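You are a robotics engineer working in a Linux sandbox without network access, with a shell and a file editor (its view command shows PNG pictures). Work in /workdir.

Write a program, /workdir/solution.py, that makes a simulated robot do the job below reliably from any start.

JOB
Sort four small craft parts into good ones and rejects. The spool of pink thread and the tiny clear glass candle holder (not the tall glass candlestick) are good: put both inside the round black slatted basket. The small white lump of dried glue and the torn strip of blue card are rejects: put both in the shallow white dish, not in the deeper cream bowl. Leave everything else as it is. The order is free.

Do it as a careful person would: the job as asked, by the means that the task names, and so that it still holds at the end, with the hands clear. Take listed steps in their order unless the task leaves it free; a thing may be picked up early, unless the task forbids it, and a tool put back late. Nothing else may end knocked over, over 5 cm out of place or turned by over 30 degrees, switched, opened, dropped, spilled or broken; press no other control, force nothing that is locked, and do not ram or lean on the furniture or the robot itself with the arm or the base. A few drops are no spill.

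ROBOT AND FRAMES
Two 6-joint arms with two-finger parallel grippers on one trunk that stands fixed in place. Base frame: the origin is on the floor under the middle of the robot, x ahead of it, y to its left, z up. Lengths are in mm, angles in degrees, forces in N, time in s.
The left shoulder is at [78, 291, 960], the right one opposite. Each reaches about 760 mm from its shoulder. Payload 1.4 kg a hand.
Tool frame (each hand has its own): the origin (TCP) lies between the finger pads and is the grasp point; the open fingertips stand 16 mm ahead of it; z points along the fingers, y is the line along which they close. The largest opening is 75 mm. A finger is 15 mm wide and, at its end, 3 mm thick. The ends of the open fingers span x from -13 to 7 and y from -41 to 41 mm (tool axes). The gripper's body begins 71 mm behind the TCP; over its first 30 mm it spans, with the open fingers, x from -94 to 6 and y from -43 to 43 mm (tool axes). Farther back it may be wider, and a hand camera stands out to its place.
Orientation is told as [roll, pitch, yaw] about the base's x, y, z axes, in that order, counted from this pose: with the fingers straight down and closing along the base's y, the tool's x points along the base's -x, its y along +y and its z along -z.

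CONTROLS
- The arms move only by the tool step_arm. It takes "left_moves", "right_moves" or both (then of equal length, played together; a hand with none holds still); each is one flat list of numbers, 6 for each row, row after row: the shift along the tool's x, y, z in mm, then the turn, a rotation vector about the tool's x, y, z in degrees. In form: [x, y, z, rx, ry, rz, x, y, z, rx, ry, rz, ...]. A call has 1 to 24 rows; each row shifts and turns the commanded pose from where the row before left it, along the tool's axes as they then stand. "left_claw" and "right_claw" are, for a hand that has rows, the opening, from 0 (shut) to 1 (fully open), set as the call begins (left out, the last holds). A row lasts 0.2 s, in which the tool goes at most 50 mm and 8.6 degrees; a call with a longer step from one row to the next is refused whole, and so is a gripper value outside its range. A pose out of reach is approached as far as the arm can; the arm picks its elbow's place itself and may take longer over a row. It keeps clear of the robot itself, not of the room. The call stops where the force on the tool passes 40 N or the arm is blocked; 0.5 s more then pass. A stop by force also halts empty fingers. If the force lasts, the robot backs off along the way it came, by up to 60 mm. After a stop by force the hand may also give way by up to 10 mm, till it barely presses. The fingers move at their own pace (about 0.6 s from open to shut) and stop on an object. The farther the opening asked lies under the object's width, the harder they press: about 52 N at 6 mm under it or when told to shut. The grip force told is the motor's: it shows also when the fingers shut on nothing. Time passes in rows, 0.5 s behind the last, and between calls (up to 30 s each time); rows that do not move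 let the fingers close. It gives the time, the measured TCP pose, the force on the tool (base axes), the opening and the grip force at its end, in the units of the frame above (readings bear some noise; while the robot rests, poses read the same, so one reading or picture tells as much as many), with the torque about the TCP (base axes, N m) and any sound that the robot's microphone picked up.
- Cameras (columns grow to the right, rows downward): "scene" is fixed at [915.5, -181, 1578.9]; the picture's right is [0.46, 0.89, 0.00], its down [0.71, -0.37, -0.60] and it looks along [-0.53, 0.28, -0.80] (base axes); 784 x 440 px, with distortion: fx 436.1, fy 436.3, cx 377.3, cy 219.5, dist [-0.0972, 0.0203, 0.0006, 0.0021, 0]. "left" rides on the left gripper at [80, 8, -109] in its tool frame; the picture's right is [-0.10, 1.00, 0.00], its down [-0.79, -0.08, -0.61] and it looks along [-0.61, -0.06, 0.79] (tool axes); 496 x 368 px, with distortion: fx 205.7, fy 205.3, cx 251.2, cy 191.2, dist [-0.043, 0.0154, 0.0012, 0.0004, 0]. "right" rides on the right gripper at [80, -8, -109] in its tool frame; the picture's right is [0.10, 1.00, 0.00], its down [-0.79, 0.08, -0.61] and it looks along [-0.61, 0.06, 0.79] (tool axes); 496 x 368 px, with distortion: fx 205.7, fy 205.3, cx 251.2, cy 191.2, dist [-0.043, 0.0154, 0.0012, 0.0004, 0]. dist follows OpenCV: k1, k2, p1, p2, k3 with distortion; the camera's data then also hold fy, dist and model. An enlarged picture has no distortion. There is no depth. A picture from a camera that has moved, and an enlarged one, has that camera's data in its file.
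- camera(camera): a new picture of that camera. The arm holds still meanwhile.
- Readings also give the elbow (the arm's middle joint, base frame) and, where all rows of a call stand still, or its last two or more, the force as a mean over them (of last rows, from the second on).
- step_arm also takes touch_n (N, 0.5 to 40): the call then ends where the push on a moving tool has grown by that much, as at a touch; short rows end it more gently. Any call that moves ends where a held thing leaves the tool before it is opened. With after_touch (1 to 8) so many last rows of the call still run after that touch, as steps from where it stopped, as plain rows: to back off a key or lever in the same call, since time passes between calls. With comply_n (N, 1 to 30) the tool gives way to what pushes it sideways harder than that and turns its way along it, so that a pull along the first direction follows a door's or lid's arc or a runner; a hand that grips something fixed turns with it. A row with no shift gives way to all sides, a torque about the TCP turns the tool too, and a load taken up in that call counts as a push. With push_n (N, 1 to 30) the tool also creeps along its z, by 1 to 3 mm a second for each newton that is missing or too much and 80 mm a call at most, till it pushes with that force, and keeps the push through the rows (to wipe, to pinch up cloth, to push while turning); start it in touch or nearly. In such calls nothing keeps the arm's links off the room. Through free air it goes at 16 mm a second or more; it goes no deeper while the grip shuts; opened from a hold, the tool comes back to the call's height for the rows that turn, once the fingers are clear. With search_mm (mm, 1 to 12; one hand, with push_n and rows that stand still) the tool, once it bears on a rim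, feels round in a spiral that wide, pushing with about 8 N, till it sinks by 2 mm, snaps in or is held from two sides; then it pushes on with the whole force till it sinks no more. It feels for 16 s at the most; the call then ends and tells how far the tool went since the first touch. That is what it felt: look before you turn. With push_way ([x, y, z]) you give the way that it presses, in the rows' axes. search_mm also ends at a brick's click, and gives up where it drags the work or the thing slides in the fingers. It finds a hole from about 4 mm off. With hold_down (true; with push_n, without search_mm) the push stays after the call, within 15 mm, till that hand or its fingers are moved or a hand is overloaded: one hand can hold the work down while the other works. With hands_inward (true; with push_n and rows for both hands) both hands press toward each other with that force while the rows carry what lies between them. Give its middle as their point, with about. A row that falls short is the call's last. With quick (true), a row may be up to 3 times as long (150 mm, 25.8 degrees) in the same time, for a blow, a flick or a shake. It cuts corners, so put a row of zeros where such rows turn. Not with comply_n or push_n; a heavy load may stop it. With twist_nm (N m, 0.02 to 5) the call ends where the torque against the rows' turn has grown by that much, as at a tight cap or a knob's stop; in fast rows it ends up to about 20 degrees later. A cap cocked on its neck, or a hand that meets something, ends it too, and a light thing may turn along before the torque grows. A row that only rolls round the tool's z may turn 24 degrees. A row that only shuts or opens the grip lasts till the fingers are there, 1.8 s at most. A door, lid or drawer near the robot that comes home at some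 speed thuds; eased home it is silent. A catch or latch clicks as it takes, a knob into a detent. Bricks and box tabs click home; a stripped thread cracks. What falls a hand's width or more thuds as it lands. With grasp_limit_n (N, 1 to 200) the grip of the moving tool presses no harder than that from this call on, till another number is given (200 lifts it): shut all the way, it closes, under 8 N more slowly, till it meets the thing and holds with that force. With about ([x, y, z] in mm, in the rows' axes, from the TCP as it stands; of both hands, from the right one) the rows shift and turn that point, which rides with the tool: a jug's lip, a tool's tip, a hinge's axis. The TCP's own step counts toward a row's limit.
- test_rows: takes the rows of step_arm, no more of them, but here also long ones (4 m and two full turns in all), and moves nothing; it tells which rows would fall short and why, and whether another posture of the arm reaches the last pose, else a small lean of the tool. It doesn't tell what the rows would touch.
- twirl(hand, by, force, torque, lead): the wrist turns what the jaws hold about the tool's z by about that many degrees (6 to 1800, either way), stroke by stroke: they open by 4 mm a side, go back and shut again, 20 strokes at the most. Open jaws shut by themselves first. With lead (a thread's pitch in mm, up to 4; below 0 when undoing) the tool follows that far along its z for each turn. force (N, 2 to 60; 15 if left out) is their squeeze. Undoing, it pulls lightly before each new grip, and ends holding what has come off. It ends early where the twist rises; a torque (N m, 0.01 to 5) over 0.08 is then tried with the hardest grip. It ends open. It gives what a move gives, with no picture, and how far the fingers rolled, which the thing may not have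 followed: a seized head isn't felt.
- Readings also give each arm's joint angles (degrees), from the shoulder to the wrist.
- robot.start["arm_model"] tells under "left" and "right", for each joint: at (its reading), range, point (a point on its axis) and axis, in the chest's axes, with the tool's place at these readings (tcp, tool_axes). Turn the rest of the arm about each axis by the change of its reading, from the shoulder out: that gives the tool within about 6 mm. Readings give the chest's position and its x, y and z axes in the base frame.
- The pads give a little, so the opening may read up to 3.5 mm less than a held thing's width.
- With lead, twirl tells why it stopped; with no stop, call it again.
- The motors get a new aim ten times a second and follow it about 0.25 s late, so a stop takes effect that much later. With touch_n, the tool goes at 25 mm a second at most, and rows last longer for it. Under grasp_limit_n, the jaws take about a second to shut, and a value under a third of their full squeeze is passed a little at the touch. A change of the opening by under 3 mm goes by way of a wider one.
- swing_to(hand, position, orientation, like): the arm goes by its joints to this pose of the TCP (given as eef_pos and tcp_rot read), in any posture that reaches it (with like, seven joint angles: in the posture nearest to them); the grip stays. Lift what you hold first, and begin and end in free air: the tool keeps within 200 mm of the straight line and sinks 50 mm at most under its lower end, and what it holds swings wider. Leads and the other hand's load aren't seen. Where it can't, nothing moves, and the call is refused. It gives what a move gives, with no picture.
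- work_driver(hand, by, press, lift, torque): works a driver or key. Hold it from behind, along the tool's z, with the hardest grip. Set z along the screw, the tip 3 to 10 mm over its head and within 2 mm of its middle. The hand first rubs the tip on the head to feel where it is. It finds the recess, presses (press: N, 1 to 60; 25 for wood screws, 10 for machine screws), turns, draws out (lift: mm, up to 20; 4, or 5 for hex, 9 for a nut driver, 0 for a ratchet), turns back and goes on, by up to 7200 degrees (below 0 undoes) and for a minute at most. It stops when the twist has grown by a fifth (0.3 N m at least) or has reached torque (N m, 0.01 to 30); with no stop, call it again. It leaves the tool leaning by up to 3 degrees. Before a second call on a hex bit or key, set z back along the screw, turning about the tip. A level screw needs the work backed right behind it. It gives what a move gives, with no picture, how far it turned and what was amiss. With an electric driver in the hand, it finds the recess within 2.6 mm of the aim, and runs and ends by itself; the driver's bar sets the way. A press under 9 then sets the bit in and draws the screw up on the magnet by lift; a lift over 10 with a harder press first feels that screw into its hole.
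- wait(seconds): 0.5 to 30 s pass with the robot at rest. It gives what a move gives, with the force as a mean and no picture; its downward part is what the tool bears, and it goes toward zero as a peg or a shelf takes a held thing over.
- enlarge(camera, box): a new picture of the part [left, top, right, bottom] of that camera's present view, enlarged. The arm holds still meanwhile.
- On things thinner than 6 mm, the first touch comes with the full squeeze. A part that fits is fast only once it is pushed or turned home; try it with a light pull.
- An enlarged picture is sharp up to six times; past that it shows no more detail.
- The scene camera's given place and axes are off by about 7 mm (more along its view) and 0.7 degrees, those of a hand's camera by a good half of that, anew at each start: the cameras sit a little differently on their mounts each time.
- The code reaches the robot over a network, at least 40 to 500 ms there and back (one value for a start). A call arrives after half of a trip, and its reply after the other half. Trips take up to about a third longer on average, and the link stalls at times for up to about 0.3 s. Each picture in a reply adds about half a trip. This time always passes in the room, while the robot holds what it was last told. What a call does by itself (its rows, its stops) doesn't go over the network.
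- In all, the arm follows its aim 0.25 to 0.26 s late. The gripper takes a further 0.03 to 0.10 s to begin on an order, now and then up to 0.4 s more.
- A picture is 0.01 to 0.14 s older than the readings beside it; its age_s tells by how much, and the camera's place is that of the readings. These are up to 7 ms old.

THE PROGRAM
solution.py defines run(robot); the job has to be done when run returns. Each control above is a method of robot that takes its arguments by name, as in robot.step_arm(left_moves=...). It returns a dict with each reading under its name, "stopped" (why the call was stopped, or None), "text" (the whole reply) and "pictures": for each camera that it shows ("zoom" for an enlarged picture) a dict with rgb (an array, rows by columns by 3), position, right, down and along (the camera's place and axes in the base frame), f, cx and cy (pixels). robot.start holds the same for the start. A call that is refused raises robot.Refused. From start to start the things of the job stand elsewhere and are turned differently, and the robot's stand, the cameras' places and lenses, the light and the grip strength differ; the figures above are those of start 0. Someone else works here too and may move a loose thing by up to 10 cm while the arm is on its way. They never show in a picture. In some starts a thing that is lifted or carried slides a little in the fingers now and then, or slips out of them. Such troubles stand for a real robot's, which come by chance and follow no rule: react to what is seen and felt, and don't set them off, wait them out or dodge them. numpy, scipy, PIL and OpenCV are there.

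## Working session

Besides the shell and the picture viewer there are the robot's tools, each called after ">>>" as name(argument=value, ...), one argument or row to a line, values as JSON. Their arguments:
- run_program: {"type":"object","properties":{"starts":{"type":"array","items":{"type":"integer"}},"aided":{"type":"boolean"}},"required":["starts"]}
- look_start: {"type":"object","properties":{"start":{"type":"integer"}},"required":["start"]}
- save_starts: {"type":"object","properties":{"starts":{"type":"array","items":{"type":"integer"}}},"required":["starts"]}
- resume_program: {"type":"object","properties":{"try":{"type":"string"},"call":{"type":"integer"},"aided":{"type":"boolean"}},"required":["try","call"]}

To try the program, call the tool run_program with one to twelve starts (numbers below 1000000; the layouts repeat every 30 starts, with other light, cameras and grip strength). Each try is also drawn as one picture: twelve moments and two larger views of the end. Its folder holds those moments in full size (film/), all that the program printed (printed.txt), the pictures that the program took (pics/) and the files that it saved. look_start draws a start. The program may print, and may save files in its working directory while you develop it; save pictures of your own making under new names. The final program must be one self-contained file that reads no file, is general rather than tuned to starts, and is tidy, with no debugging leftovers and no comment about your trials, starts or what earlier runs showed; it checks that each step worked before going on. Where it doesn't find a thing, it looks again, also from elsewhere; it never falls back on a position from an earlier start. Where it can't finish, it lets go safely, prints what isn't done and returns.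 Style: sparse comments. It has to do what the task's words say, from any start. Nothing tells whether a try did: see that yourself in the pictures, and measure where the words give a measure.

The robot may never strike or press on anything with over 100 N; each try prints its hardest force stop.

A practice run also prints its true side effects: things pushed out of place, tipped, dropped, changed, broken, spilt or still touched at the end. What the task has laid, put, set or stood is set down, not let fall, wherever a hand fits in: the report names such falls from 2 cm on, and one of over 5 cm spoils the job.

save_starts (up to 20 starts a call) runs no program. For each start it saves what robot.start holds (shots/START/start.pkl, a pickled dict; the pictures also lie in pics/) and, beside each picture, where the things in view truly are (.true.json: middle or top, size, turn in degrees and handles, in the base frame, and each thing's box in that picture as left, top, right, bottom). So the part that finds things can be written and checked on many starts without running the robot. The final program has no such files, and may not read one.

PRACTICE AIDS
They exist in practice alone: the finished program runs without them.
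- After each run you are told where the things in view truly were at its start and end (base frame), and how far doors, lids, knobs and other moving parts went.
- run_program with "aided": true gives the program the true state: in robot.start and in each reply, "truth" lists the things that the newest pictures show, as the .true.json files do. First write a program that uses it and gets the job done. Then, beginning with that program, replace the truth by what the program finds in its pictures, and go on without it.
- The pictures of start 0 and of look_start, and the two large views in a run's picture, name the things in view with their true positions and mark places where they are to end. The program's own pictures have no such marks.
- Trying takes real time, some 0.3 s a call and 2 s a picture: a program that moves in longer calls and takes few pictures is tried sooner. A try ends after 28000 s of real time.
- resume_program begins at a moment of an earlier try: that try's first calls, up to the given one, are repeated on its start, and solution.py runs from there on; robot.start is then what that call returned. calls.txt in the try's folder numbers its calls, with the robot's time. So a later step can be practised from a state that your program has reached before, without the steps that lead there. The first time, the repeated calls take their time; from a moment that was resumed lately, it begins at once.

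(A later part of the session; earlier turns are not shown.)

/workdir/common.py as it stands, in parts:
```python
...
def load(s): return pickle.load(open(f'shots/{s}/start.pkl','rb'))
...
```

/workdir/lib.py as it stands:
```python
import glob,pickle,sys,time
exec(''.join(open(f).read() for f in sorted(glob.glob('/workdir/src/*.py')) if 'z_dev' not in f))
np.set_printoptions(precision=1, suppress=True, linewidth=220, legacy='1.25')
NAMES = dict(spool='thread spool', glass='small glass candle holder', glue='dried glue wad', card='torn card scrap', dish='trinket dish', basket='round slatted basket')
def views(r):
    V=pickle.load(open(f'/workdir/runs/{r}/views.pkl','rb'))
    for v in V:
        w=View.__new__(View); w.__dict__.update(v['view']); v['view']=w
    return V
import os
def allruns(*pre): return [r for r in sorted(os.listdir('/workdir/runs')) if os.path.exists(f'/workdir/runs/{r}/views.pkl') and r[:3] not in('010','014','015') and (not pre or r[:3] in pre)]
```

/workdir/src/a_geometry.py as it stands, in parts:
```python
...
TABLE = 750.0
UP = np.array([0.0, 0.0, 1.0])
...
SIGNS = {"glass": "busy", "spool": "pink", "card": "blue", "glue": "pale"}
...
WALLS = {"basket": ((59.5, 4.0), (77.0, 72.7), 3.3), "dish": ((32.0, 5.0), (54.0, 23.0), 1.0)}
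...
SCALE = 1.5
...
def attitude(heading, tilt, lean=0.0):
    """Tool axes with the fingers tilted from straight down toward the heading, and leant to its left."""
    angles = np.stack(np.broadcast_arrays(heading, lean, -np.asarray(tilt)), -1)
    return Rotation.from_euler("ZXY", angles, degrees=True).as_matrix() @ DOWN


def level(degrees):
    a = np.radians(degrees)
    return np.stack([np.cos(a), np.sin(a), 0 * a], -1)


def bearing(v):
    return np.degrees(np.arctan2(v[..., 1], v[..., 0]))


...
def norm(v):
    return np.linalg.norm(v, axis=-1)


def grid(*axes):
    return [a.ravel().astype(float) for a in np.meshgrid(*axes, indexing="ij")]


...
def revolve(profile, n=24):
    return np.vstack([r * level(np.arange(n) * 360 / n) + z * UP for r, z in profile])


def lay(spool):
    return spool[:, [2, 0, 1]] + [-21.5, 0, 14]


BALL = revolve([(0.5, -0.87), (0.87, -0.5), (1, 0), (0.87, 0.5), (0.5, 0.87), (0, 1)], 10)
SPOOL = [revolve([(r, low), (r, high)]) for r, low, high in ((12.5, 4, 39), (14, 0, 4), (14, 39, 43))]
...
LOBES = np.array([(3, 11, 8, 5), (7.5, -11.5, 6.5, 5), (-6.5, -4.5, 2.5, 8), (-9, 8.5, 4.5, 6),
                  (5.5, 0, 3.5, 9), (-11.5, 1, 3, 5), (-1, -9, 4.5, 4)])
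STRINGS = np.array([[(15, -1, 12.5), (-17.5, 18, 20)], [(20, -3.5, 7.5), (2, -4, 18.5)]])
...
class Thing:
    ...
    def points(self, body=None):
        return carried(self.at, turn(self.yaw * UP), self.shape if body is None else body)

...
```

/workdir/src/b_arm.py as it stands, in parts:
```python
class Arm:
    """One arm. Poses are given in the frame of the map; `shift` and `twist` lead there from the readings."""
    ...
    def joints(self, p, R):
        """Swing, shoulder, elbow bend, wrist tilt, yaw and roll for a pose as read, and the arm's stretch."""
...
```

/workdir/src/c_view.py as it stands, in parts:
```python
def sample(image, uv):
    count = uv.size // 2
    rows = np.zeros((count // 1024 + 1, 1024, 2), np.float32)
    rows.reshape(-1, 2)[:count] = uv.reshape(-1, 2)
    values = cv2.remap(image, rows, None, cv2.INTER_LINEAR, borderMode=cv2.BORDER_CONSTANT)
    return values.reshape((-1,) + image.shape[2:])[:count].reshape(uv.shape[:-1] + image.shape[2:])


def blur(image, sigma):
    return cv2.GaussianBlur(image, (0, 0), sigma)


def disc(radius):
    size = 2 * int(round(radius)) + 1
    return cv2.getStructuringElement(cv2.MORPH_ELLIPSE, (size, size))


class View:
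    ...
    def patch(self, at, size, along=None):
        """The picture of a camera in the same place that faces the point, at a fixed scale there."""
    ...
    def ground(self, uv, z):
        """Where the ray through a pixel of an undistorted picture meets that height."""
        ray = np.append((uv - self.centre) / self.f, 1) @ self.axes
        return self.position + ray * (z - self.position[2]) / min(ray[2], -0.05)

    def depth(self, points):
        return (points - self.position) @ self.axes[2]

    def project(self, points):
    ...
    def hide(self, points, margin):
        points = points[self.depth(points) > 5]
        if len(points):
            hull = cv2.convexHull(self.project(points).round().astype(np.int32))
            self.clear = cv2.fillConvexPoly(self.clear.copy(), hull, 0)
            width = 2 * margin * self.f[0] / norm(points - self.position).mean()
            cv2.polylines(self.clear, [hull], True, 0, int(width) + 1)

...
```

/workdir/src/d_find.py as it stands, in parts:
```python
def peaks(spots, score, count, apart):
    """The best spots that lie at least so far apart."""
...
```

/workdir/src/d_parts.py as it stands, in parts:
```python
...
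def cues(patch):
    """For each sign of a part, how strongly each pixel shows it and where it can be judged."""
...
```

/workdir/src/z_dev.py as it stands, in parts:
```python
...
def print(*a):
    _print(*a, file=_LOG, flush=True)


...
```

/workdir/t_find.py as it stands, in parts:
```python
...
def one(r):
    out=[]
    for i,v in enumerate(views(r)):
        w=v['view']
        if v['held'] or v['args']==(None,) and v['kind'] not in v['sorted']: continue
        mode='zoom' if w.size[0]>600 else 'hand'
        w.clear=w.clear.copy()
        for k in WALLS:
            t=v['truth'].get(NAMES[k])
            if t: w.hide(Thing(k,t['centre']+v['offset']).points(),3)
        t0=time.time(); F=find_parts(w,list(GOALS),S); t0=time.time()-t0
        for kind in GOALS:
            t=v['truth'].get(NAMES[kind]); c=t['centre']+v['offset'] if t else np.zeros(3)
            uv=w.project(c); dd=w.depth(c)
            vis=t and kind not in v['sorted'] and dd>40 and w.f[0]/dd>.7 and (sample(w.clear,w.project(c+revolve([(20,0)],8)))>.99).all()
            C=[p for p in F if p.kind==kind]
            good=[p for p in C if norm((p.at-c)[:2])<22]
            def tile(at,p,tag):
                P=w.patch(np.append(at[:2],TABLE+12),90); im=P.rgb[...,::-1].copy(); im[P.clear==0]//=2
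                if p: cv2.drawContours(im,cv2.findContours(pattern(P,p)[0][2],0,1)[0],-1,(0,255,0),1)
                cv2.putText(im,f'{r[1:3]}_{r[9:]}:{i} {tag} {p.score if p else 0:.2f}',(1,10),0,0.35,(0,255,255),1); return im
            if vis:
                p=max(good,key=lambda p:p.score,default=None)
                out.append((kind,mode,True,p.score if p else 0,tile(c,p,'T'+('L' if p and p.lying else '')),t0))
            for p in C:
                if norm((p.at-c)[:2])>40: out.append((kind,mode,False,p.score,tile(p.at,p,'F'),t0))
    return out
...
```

View /workdir/o.png

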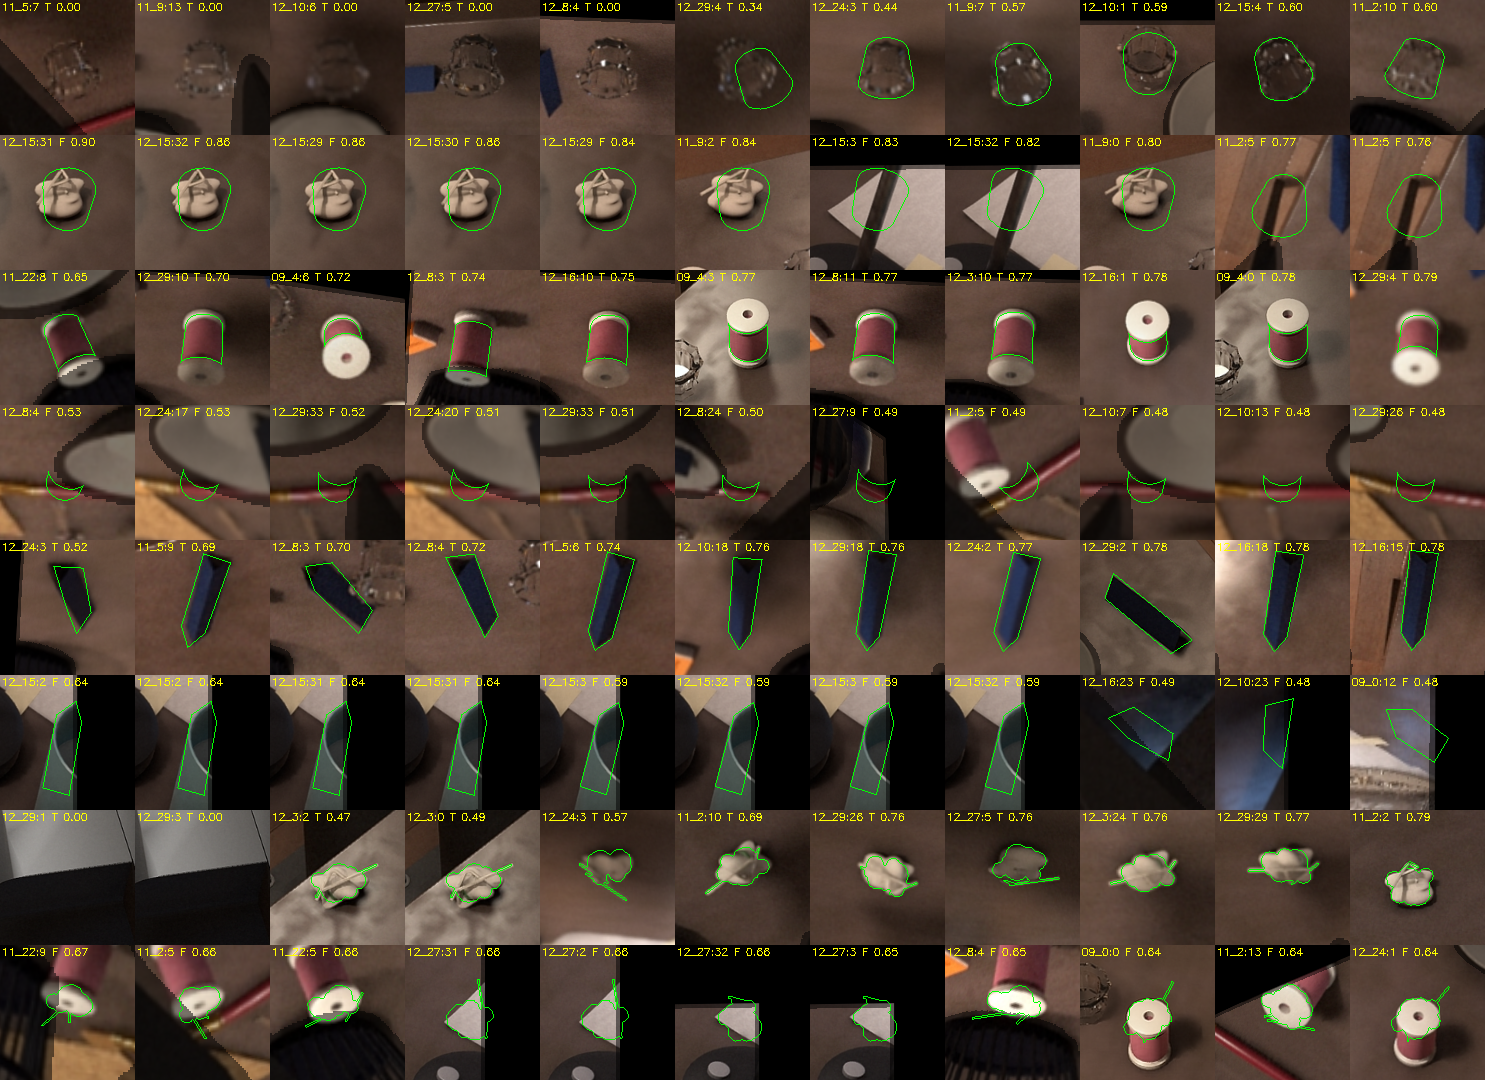

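```bash
cd /workdir && cat > v5.py <<'E'
from lib import *
x,y=grid(np.arange(150,950,4),np.arange(-500,450,4)); S=np.column_stack([x,y,TABLE+0*x])
d=S-[60,-300,TABLE]; S=S[(norm(d)>250)&(norm(d)<780)&(bearing(d)>-10)&(bearing(d)<80)]
t=[]
for r,i in(('012_start27',5),('012_start8',4),('012_start10',6),('012_start15',3)):
    v=views(r)[i]; view=v['view']
    for k in WALLS: view.hide(Thing(k,v['truth'][NAMES[k]]['centre']+v['offset']).points(),3)
    spots=S[(view.depth(S) > 40) & (view.depth(S) < 2 * view.f[0])]
    spots = spots[sample(view.clear, view.project(spots + 12 * UP)) > 0.99]
    plan = view.patch((spots.min(0) + spots.max(0)) / 2 + 12 * UP, np.ptp(spots, axis=0).max() + 60, along=-UP)
    b,s=cues(plan)['busy']; im=np.dstack([(1-s)*.5,b,b])*255
    t.append(np.vstack([cv2.resize(a.astype(np.uint8),(390,390),interpolation=cv2.INTER_AREA) for a in(plan.rgb[...,::-1],im)]))
cv2.imwrite('o.png',np.hstack(t))
E
python3 v5.py
```

```text
(no output)
```

View /workdir/o.png

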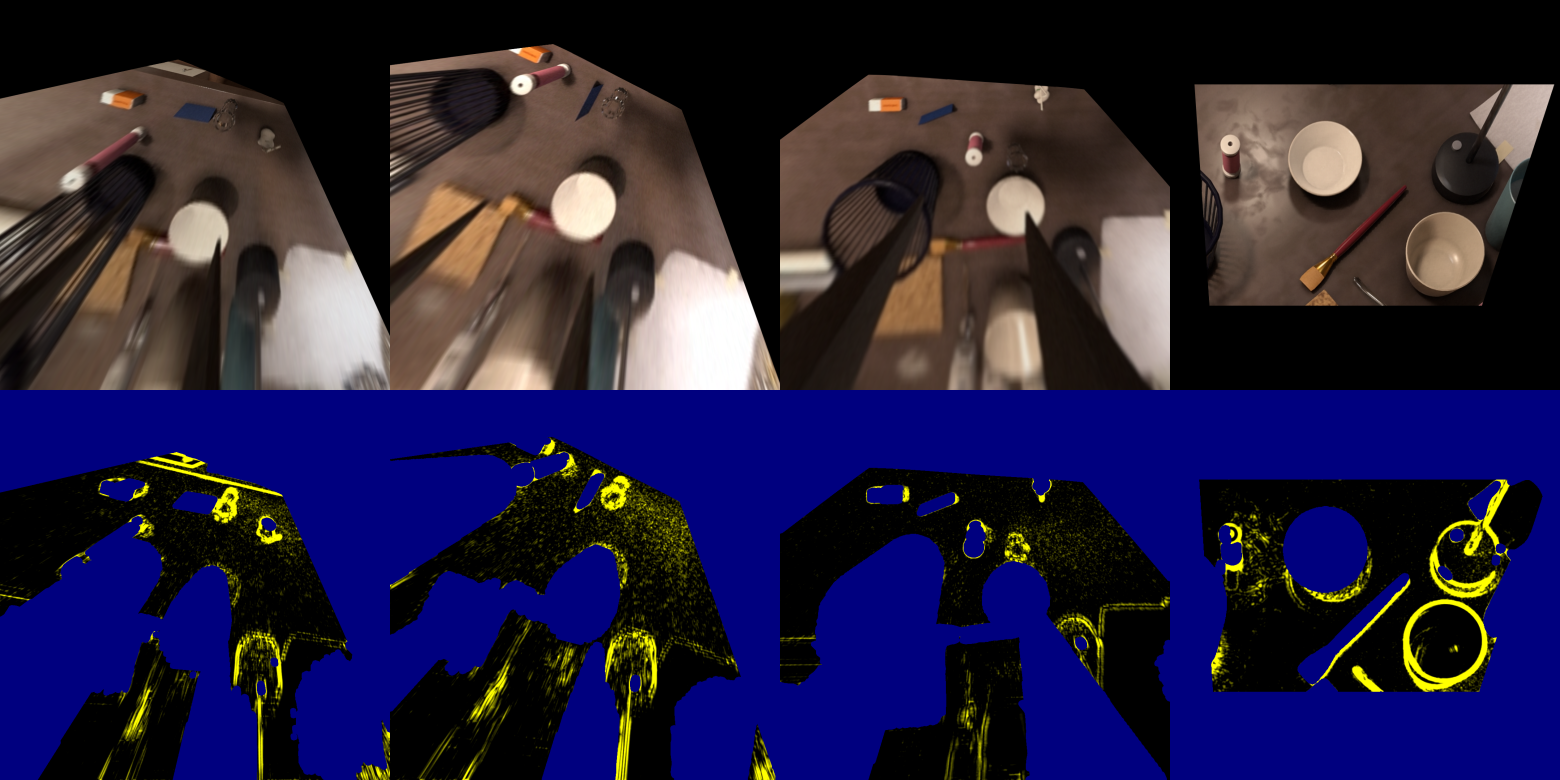

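```bash
cd /workdir && cat > src/d_parts.py <<'E'


def ramp(values, low, high):
    return np.clip((values - low) / (high - low), 0, 1)


def glitter(image, usable):
    """Fine detail that runs in all directions, as the facets of glass show it."""
    detail = blur(np.abs(image - blur(image, 2.5)), 1.2)
    grain = np.percentile(detail[usable], 30) if usable.any() else 1.0
    detail = ramp(detail, 1.5 * grain + 0.003, 3 * grain + 0.04) * usable
    angle = 2 * np.arctan2(*np.gradient(image))
    cos, sin, total = (blur(np.float32(detail * v), 3.5 * SCALE) for v in (np.cos(angle), np.sin(angle), 1))
    return detail * ramp(np.hypot(cos, sin) / (total + 0.01), 0.85, 0.55)


def cues(patch):
    """For each sign of a part, how strongly each pixel shows it."""
    red, green, blue = np.log(blur(patch.rgb.astype(np.float32), 0.8) + 8).transpose(2, 0, 1)
    seen = patch.clear > 0
    grey = np.where(seen, patch.rgb[..., 1], np.median(patch.rgb[..., 1][seen])).astype(np.uint8)
    light = green - np.log(cv2.medianBlur(grey, 85) + np.float32(8))
    foreign = (np.hypot(red - green - 0.22, blue - green + 0.14) > 0.21) | (light > 0.5) | (light < -0.9)
    solid = cv2.morphologyEx(np.uint8(foreign | ~seen), cv2.MORPH_OPEN, disc(2.5 * SCALE))
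    bare = (cv2.dilate(solid, disc(3 * SCALE)) == 0) & seen
    signs = {
        "pink": ramp(red + blue - 2 * green, 0.3, 0.5) * ramp(red - green, 0.3, 0.45) * ramp(red - green, 1.1, 0.9),
        "blue": ramp(blue - red, -0.15, 0.1),
        "pale": ramp(light, 0.1, 0.5) * ramp(red - green, 0.42, 0.3) * ramp(blue - green, 0.1, 0),
        "thin": ramp(cv2.morphologyEx(green, cv2.MORPH_TOPHAT, disc(4)), 0.03, 0.2),
        "busy": np.where(bare, glitter(green, bare), 0.3),
    }
    signs = {name: np.float32(np.where(seen, image, 0.3)) for name, image in signs.items()}
    return signs | {"vivid": np.float32(ramp(red - green, 0.45, 0.55) * seen)}


def around(mask, near, far):
    distance = cv2.distanceTransform(1 - mask, cv2.DIST_L2, 3) / SCALE
    return np.uint8((distance > near) & (distance < far))


def pattern(patch, part):
    """What a part shows in a patch, as terms of weight, sign and mask."""
    def mask(*bodies):
        image = np.zeros(patch.clear.shape, np.uint8)
        for body in bodies:
            cv2.fillConvexPoly(image, cv2.convexHull(np.int32(16 * patch.project(part.points(body)))), 1, shift=4)
        return image

    def contrast(weight, sign, inside, near=0.5, far=6):
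        return [(weight, sign, inside), (-weight, sign, around(inside, near, far))]

    if part.kind == "card":
        return contrast(1, "blue", mask(part.shape), far=9)
    if part.kind == "spool":
        thread, *ends = (lay(body) if part.lying else body for body in SPOOL)
        end = mask(min(ends, key=lambda body: norm(part.points(body).mean(0) - patch.position)))
        return contrast(0.8, "pink", mask(thread) & ~end, far=9) + [(0.25, "pale", end)]
    if part.kind == "glue":
        strings = mask(*(np.vstack([a + 0.6 * BALL, b + 0.6 * BALL]) for a, b in STRINGS))
        whole = strings | mask(*(lobe[:3] + lobe[3] * BALL for lobe in LOBES))
        return contrast(0.7, "pale", whole) + contrast(0.7, "thin", strings, 0.7, 3) + [(-1.2, "vivid", around(whole, 0, 7))]
    whole = mask(revolve([(14.5, 0), (17.5, 27)]))
    rim, foot = (mask(revolve([(r, z)])) - mask(revolve([(r - 4.5, z)])) for r, z in ((17.5, 26), (14.5, 2)))
    return [(0.6, "busy", whole), (0.7, "busy", rim | foot), (-1.3, "busy", around(whole, 1, 8)), (-0.6, "pale", whole)]


def fit_part(view, guess, turns, lying=False):
    """The part's best place within about 15 mm of the guess, scored by how well it matches there."""
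    middle = guess.at + guess.shape[:, 2].mean() * UP
    patch = view.patch(middle, 130 if guess.kind == "card" else 110)
    best = Thing(guess.kind, guess.at, score=0)
    if patch.clear.mean() < 0.2:
        return best
    signs, trim = cues(patch), int(15 * SCALE)
    for yaw in turns:
        part = Thing(guess.kind, guess.at, yaw, lying, guess.at[2] - TABLE)
        score = sum(cv2.matchTemplate(signs[sign], np.float32(mask[trim:-trim, trim:-trim] * weight / max(mask.sum(), 150)),
                                      cv2.TM_CCORR) for weight, sign, mask in pattern(patch, part))
        _, part.score, _, where = cv2.minMaxLoc(score)
        part.at = part.at + patch.ground(patch.centre + where - trim, middle[2]) - middle
        best = part if part.score > best.score else best
    return best


def match_part(view, guess):
    turns = {"card": np.arange(0, 180, 10), "glue": np.arange(0, 360, 10)}.get(guess.kind, [0])
    part = fit_part(view, guess, turns)
    if guess.kind == "spool":
        lying = fit_part(view, guess, np.arange(0, 180, 15), lying=True)
        part = lying if lying.score > part.score + 0.03 else part
    return fit_part(view, part, part.yaw + np.arange(-6, 7, 3) if len(turns) > 1 or part.lying else [0], part.lying)


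def find_parts(view, kinds, spots):
    """Every likely sighting of these kinds of part at these spots of the table."""
    spots = spots[(norm(spots - view.position) < 2 * (view.position[2] - TABLE)) & (view.depth(spots) > 40)]
    spots = spots[sample(view.clear, view.project(spots + 12 * UP)) > 0.99]
    if len(spots) < 20:
        return []
    plan = view.patch((spots.min(0) + spots.max(0)) / 2 + 12 * UP, np.ptp(spots, axis=0).max() + 60, along=-UP)
    signs, found = cues(plan), []
    for kind in kinds:
        shown = cv2.resize(signs[SIGNS[kind]], None, fx=0.25, fy=0.25, interpolation=cv2.INTER_AREA)
        score = sample(blur(shown, 2 * SCALE) - 0.7 * blur(shown, 6 * SCALE), plan.project(spots + 12 * UP) / 4)
        found += [match_part(view, Thing(kind, spots[i])) for i in peaks(spots, score - 0.17, 5, 35)]
    return found
E
time python3 t_find.py 009 011 012
```

```text
multiprocessing.pool.RemoteTraceback: 
"""
Traceback (most recent call last):
  File "/workdir/t_find.py", line 16, in one
    t0=time.time(); F=find_parts(w,list(GOALS),S); t0=time.time()-t0
                      ~~~~~~~~~~^^^^^^^^^^^^^^^^^
  File "<string>", line 645, in find_parts
  File "<string>", line 627, in match_part
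  File "<string>", line 617, in fit_part
  File "<string>", line 617, in <genexpr>
OverflowError: Python integer -1 out of bounds for uint8
"""

The above exception was the direct cause of the following exception:

Traceback (most recent call last):
  File "/workdir/t_find.py", line 33, in <module>
    R=sum(Pool(2).map(one,allruns(*sys.argv[1:])),[])
          ~~~~~~~~~~~^^^^^^^^^^^^^^^^^^^^^^^^^^^^
OverflowError: Python integer -1 out of bounds for uint8

real	0m2.097s
user	0m2.921s
sys	0m0.708s
```

View /workdir/o.png

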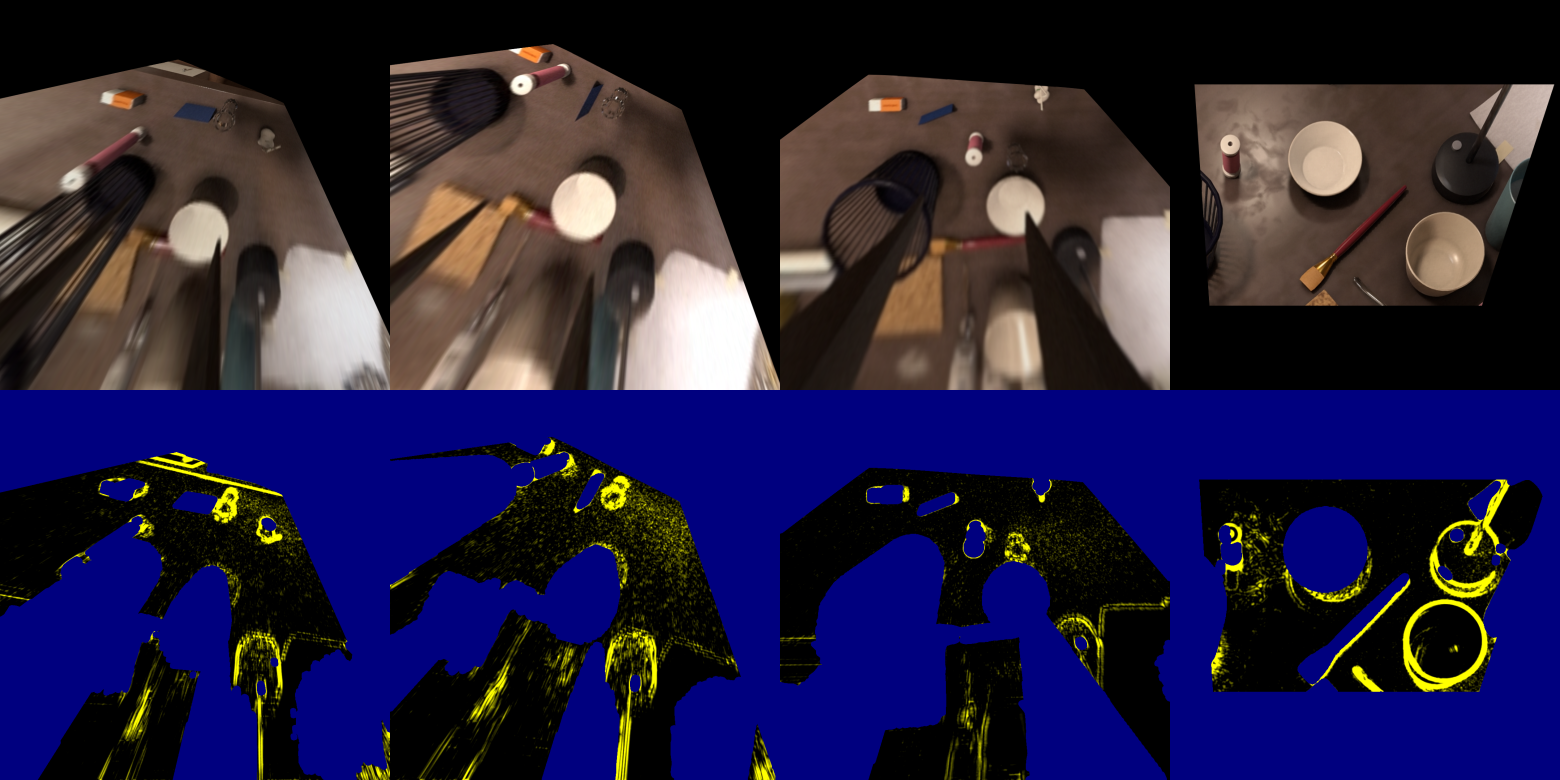

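```bash
cd /workdir && python3 - <<'E'
s=open('src/d_parts.py').read()
s=s.replace('''        score = sum(cv2.matchTemplate(signs[sign], np.float32(mask[trim:-trim, trim:-trim] * weight / max(mask.sum(), 150)),
                                      cv2.TM_CCORR) for weight, sign, mask in pattern(patch, part))
''','''        score = sum(weight * mean(signs[sign], mask) for weight, sign, mask in pattern(patch, part))
''')
s=s.replace('''    signs, trim = cues(patch), int(15 * SCALE)
''','''    signs, trim = cues(patch), int(15 * SCALE)

    def mean(image, mask):
        mask = np.float32(mask[trim:-trim, trim:-trim])
        return cv2.matchTemplate(image, mask, cv2.TM_CCORR) / max(mask.sum(), 150)

''')
open('src/d_parts.py','w').write(s)
s=open('t_find.py').read()
s=s.replace("and dd>40 and","and dd>40 and norm(c-w.position)<1.9*(w.position[2]-TABLE) and")
open('t_find.py','w').write(s)
E
time python3 t_find.py 009 011 012
```

```text
time 1.418980834740736
glass zoom 35 true [0.55 0.56 0.56 0.57 0.67 0.67 0.75 0.81] 0.86 false [0.5  0.5  0.47 0.47 0.46 0.46 0.42 0.42]
glass hand 29 true [0.33 0.42 0.49 0.51 0.56 0.58 0.62 0.64] 0.79 false [0.46 0.39 0.38 0.36 0.36 0.36 0.36 0.35]
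spool zoom 33 true [0.77 0.78 0.78 0.8  0.8  0.8  0.8  0.81] 0.84 false [0.19 0.19 0.18 0.18 0.18 0.17 0.17 0.17]
spool hand 35 true [0.64 0.7  0.72 0.75 0.77 0.78 0.79 0.79] 0.83 false [0.54 0.46 0.46 0.45 0.44 0.44 0.43 0.43]
card zoom 36 true [0.74 0.78 0.78 0.79 0.8  0.81 0.81 0.81] 0.85 false [0.56 0.56 0.56 0.56 0.55 0.55 0.55 0.55]
card hand 40 true [0.7  0.71 0.71 0.74 0.75 0.77 0.77 0.78] 0.85 false [0.43 0.4  0.39 0.36 0.29 0.28 0.2  0.18]
glue zoom 25 true [0.   0.   0.55 0.58 0.84 0.86 0.87 0.88] 0.93 false [0.66 0.66 0.64 0.57 0.57 0.55 0.55 0.52]
glue hand 33 true [0.71 0.75 0.78 0.79 0.8  0.83 0.84 0.84] 0.95 false [0.66 0.65 0.62 0.6  0.57 0.56 0.51 0.5 ]
real	2m10.016s
user	4m8.075s
sys	0m6.156s
```

View /workdir/o.png

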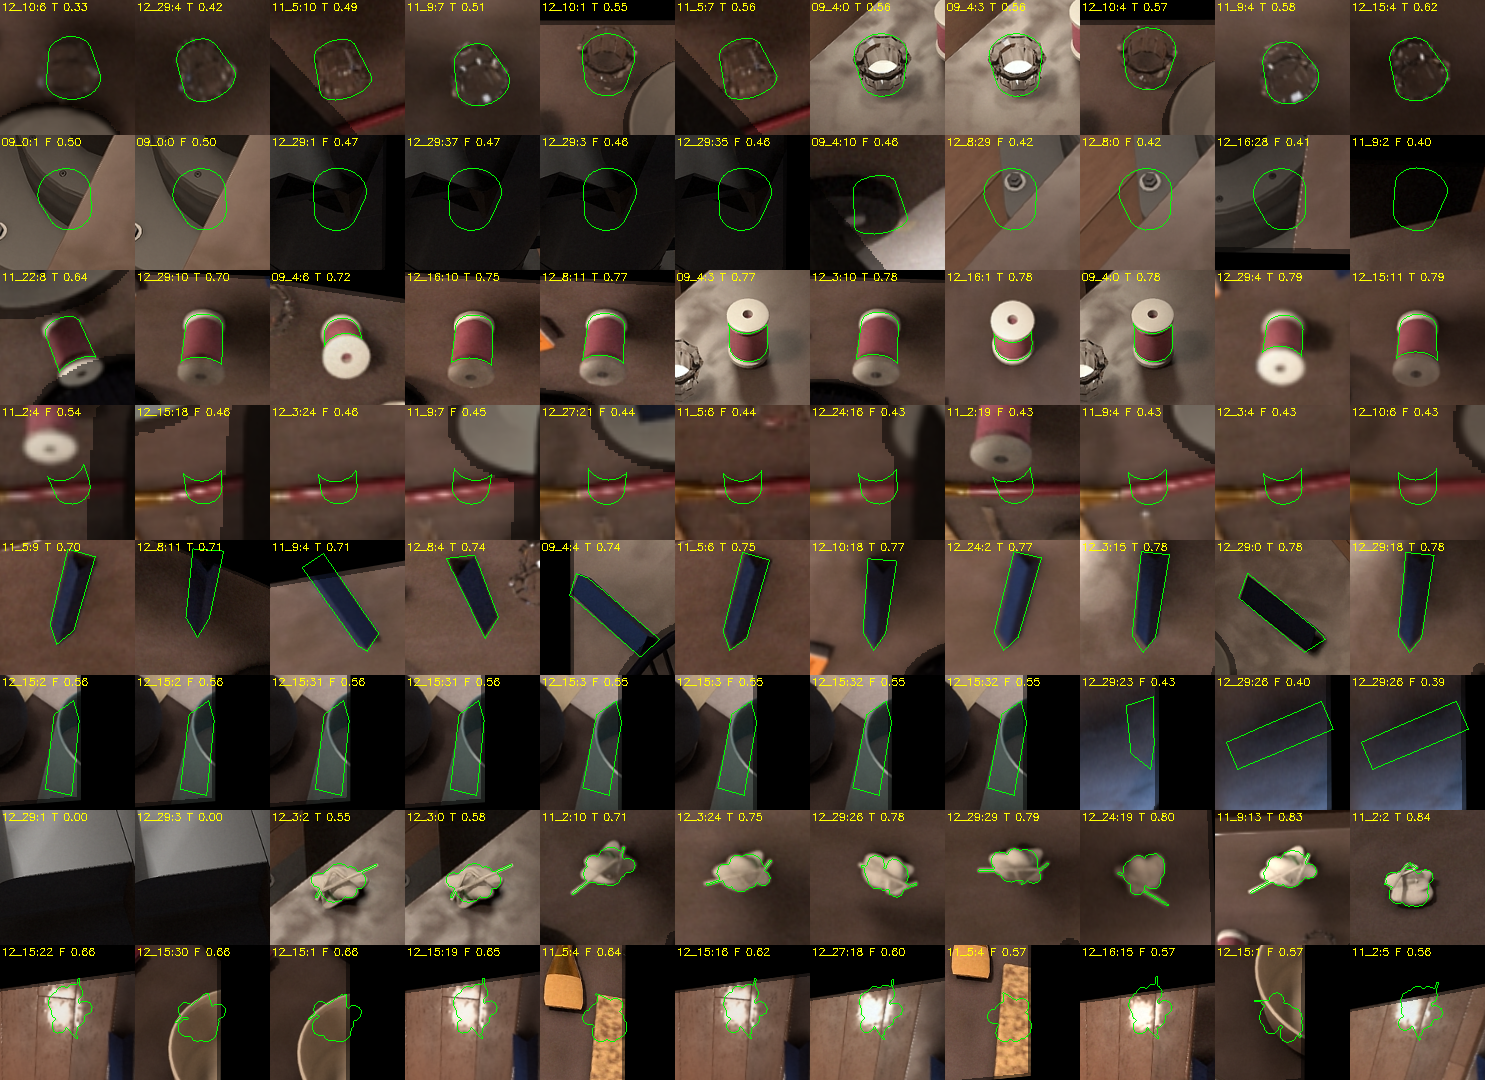

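```bash
cd /workdir && cat > v6.py <<'E'
from lib import *
rows=[]
for k,kinds in(('basket',('glass','spool')),('dish',('card','glue'))):
    a=[];b=[]
    for r in allruns('012'):
        V=views(r); best=None
        for v in V[-6:]:
            w=v['view']
            if w.size[0]<600: continue
            P=w.patch(v['truth'][NAMES[k]]['centre']+v['offset'],170 if k=='basket' else 130)
            if best is None or P.clear.mean()>best.clear.mean(): best=P
        a.append(cv2.resize(best.rgb[...,::-1],(195,195),interpolation=cv2.INTER_AREA))
        v=[V[i] for i in range(1,len(V)) if len(V[i]['sorted'])>len(V[i-1]['sorted']) and V[i]['kind'] in kinds][-1]
        P=v['view'].patch(v['truth'][NAMES[k]]['centre']+v['offset'],170 if k=='basket' else 130)
        b.append(cv2.resize(P.rgb[...,::-1],(195,195),interpolation=cv2.INTER_AREA))
    rows+=[np.hstack(a),np.hstack(b)]
f=sorted(glob.glob('runs/012_start29/pics/*_scene.png'))
s=np.hstack([cv2.imread(f[0]),cv2.imread(f[1])])[:330,:1560]
cv2.imwrite('o.png',np.vstack(rows+[s]))
E
python3 v6.py
```

```text
(no output)
```

View /workdir/o.png

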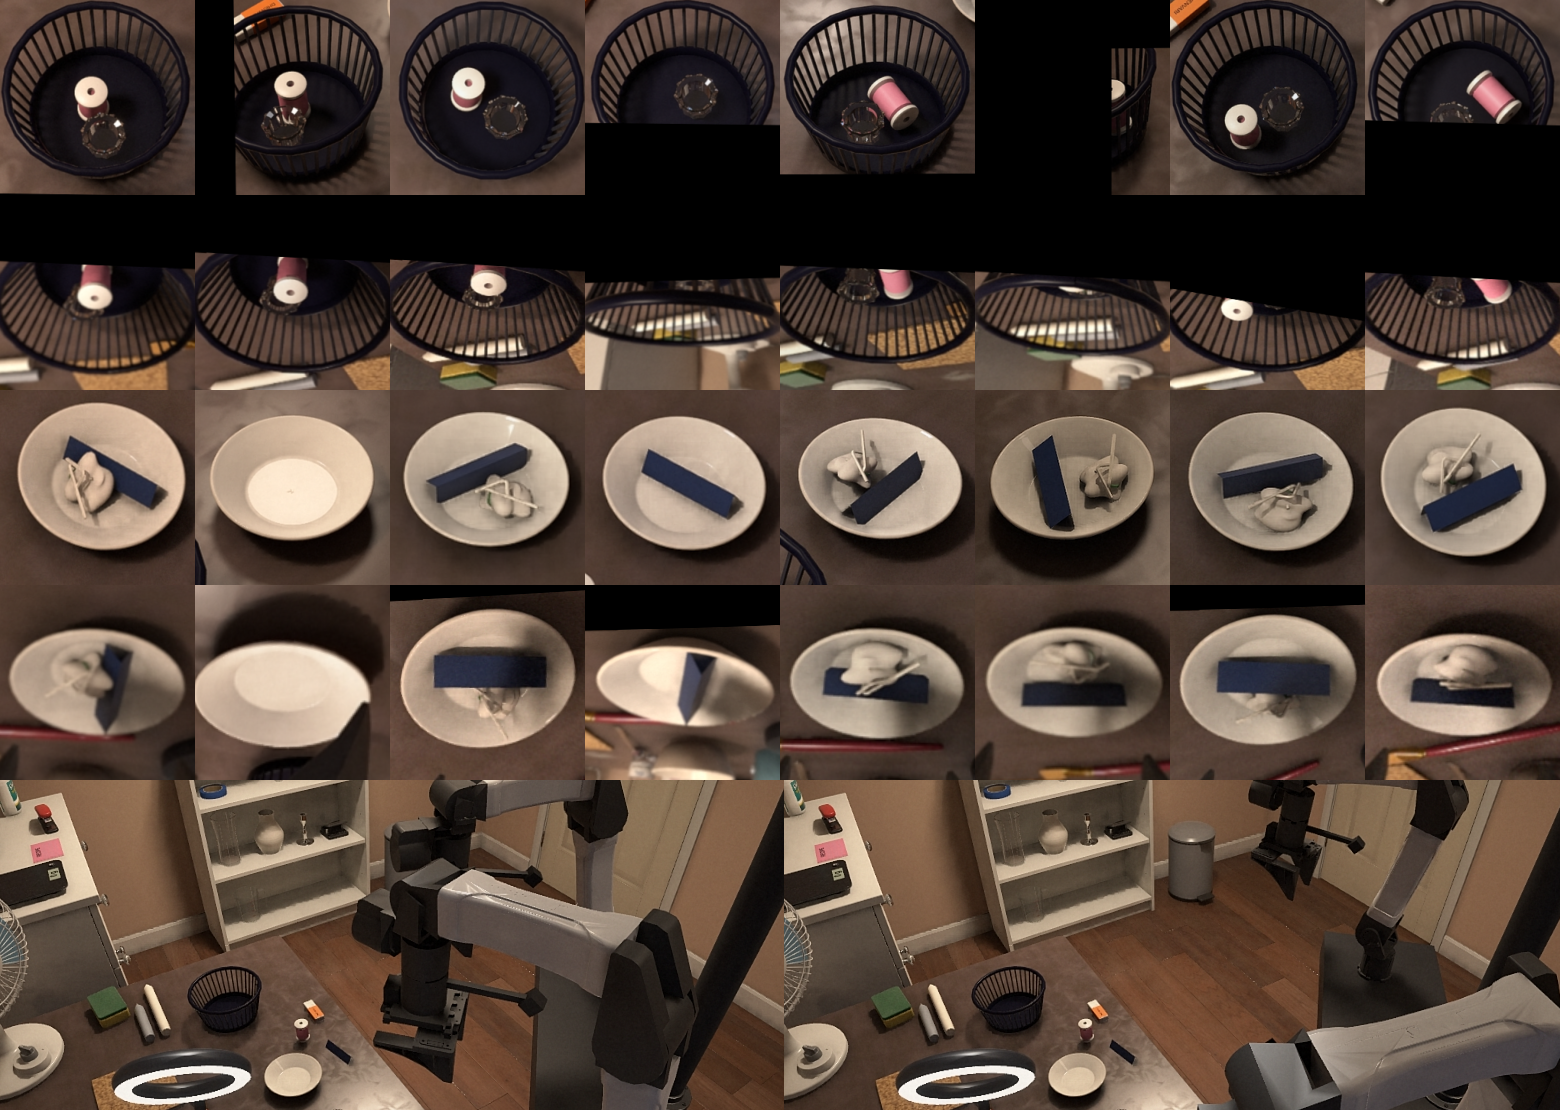

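```bash
cd /workdir && cat > v7.py <<'E'
from lib import *
import json
class Rb: pass
def segdist(P,Q,a,b):
    t=np.linspace(0,1,30)[:,None]; A=a+(b-a)*t
    d=(Q-P)/norm(Q-P); return norm(np.cross(A-P,d)).min()
for s in range(40):
    st=pickle.load(open(f'shots/{s}/start.pkl','rb')); T={t['name']:t for c in('scene','right','left') for t in json.load(open(f'shots/{s}/pics/000_{c}.true.json'))['things']}
    c=np.array(st['pictures']['scene']['position']); rb=Rb(); rb.start=st; arm=Arm(rb,'left')
    out=[]
    for sw,r in((25,195),(0,195),(-15,195),(70,195),(110,195)):
        p,R=arm.base+r*level(sw)+35*UP,attitude(sw,5); q=arm.joints(p,R)[0]
        sh=arm.base+20*level(sw); el=sh+264*(np.sin(np.radians(q[1]))*level(sw)+np.cos(np.radians(q[1]))*UP); wr=p+R@[-44,0,-240]
        out.append(min((min(segdist(c,np.array(T[n]['centre']),a,b) for a,b in((sh,el),(el,wr),(wr,p))),k) for k,n in NAMES.items() if n in T))
    if min(out)[0]<130 or s<3: print(s,c.round(),[(int(d),k) for d,k in out])
E
python3 v7.py
```

```text
0 [ 916. -181. 1579.] [(342, 'glue'), (272, 'glue'), (240, 'glue'), (355, 'glue'), (363, 'glue')]
1 [ 709. -668. 1613.] [(523, 'glass'), (459, 'glass'), (427, 'glass'), (546, 'glass'), (554, 'glass')]
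2 [1198. -162. 1419.] [(385, 'glue'), (331, 'glue'), (306, 'glue'), (395, 'glue'), (402, 'glue')]
29 [ 278.  659. 1548.] [(71, 'glue'), (79, 'glue'), (102, 'glue'), (177, 'glue'), (273, 'glue')]
```

```bash
cd /workdir && python3 - <<'E'
import pickle,numpy as np
for s in range(40):
    p=pickle.load(open(f'shots/{s}/start.pkl','rb'))['pictures']['scene']
    print(s,np.round(p['position']).astype(int).tolist(),round(p['f']),end=' | ' if s%4!=3 else '\n')
E
```

```text
0 [916, -181, 1579] 436 | 1 [709, -668, 1613] 562 | 2 [1198, -162, 1419] 476 | 3 [992, -17, 1561] 436
4 [948, -48, 1543] 508 | 5 [1062, -402, 1369] 491 | 6 [1025, -26, 1471] 478 | 7 [572, -569, 1633] 562
8 [1016, -130, 1659] 424 | 9 [970, 212, 1572] 502 | 10 [938, -20, 1569] 430 | 11 [1030, -232, 1565] 442
12 [302, -568, 1579] 562 | 13 [526, -512, 1694] 562 | 14 [862, -265, 1644] 414 | 15 [1159, -35, 1459] 468
16 [892, -376, 1682] 430 | 17 [1110, 41, 1528] 458 | 18 [987, 208, 1441] 516 | 19 [481, 549, 1611] 562
20 [1105, 112, 1479] 508 | 21 [934, -362, 1598] 425 | 22 [1062, 75, 1584] 467 | 23 [1156, 117, 1426] 506
24 [1124, -193, 1576] 413 | 25 [1329, -646, 1676] 562 | 26 [1168, -369, 1406] 482 | 27 [1178, -79, 1403] 473
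28 [1075, 286, 1476] 517 | 29 [278, 659, 1548] 546 | 30 [1066, -402, 1834] 562 | 31 [1160, -170, 1393] 500
32 [962, -632, 1373] 562 | 33 [979, -302, 1584] 478 | 34 [645, -665, 1358] 562 | 35 [918, -139, 1625] 402
36 [1092, -96, 1380] 477 | 37 [711, -636, 1344] 562 | 38 [180, -710, 1692] 562 | 39 [1083, -12, 1522] 436
```

```bash
cd /workdir && sed -i "s/Arm(rb,'left')/Arm(rb,'right')/; s/((25,195),(0,195),(-15,195),(70,195),(110,195))/((0,195),(-25,195),(-50,195),(-75,195),(-100,195))/; s/min(out)\[0\]<130 or s<3/out[1][0]<200/" v7.py && python3 v7.py; python3 -c "
import cv2,numpy as np
cv2.imwrite('o.png',np.vstack([np.hstack([cv2.imread(f'shots/{s}/pics/000_scene.png') for s in r]) for r in ((38,12),(19,25))]))"
```

```text
12 [ 302. -568. 1579.] [(71, 'glue'), (108, 'card'), (177, 'card'), (264, 'card'), (286, 'glue')]
38 [ 180. -710. 1692.] [(20, 'glue'), (42, 'glue'), (106, 'glue'), (166, 'glue'), (189, 'glue')]
```

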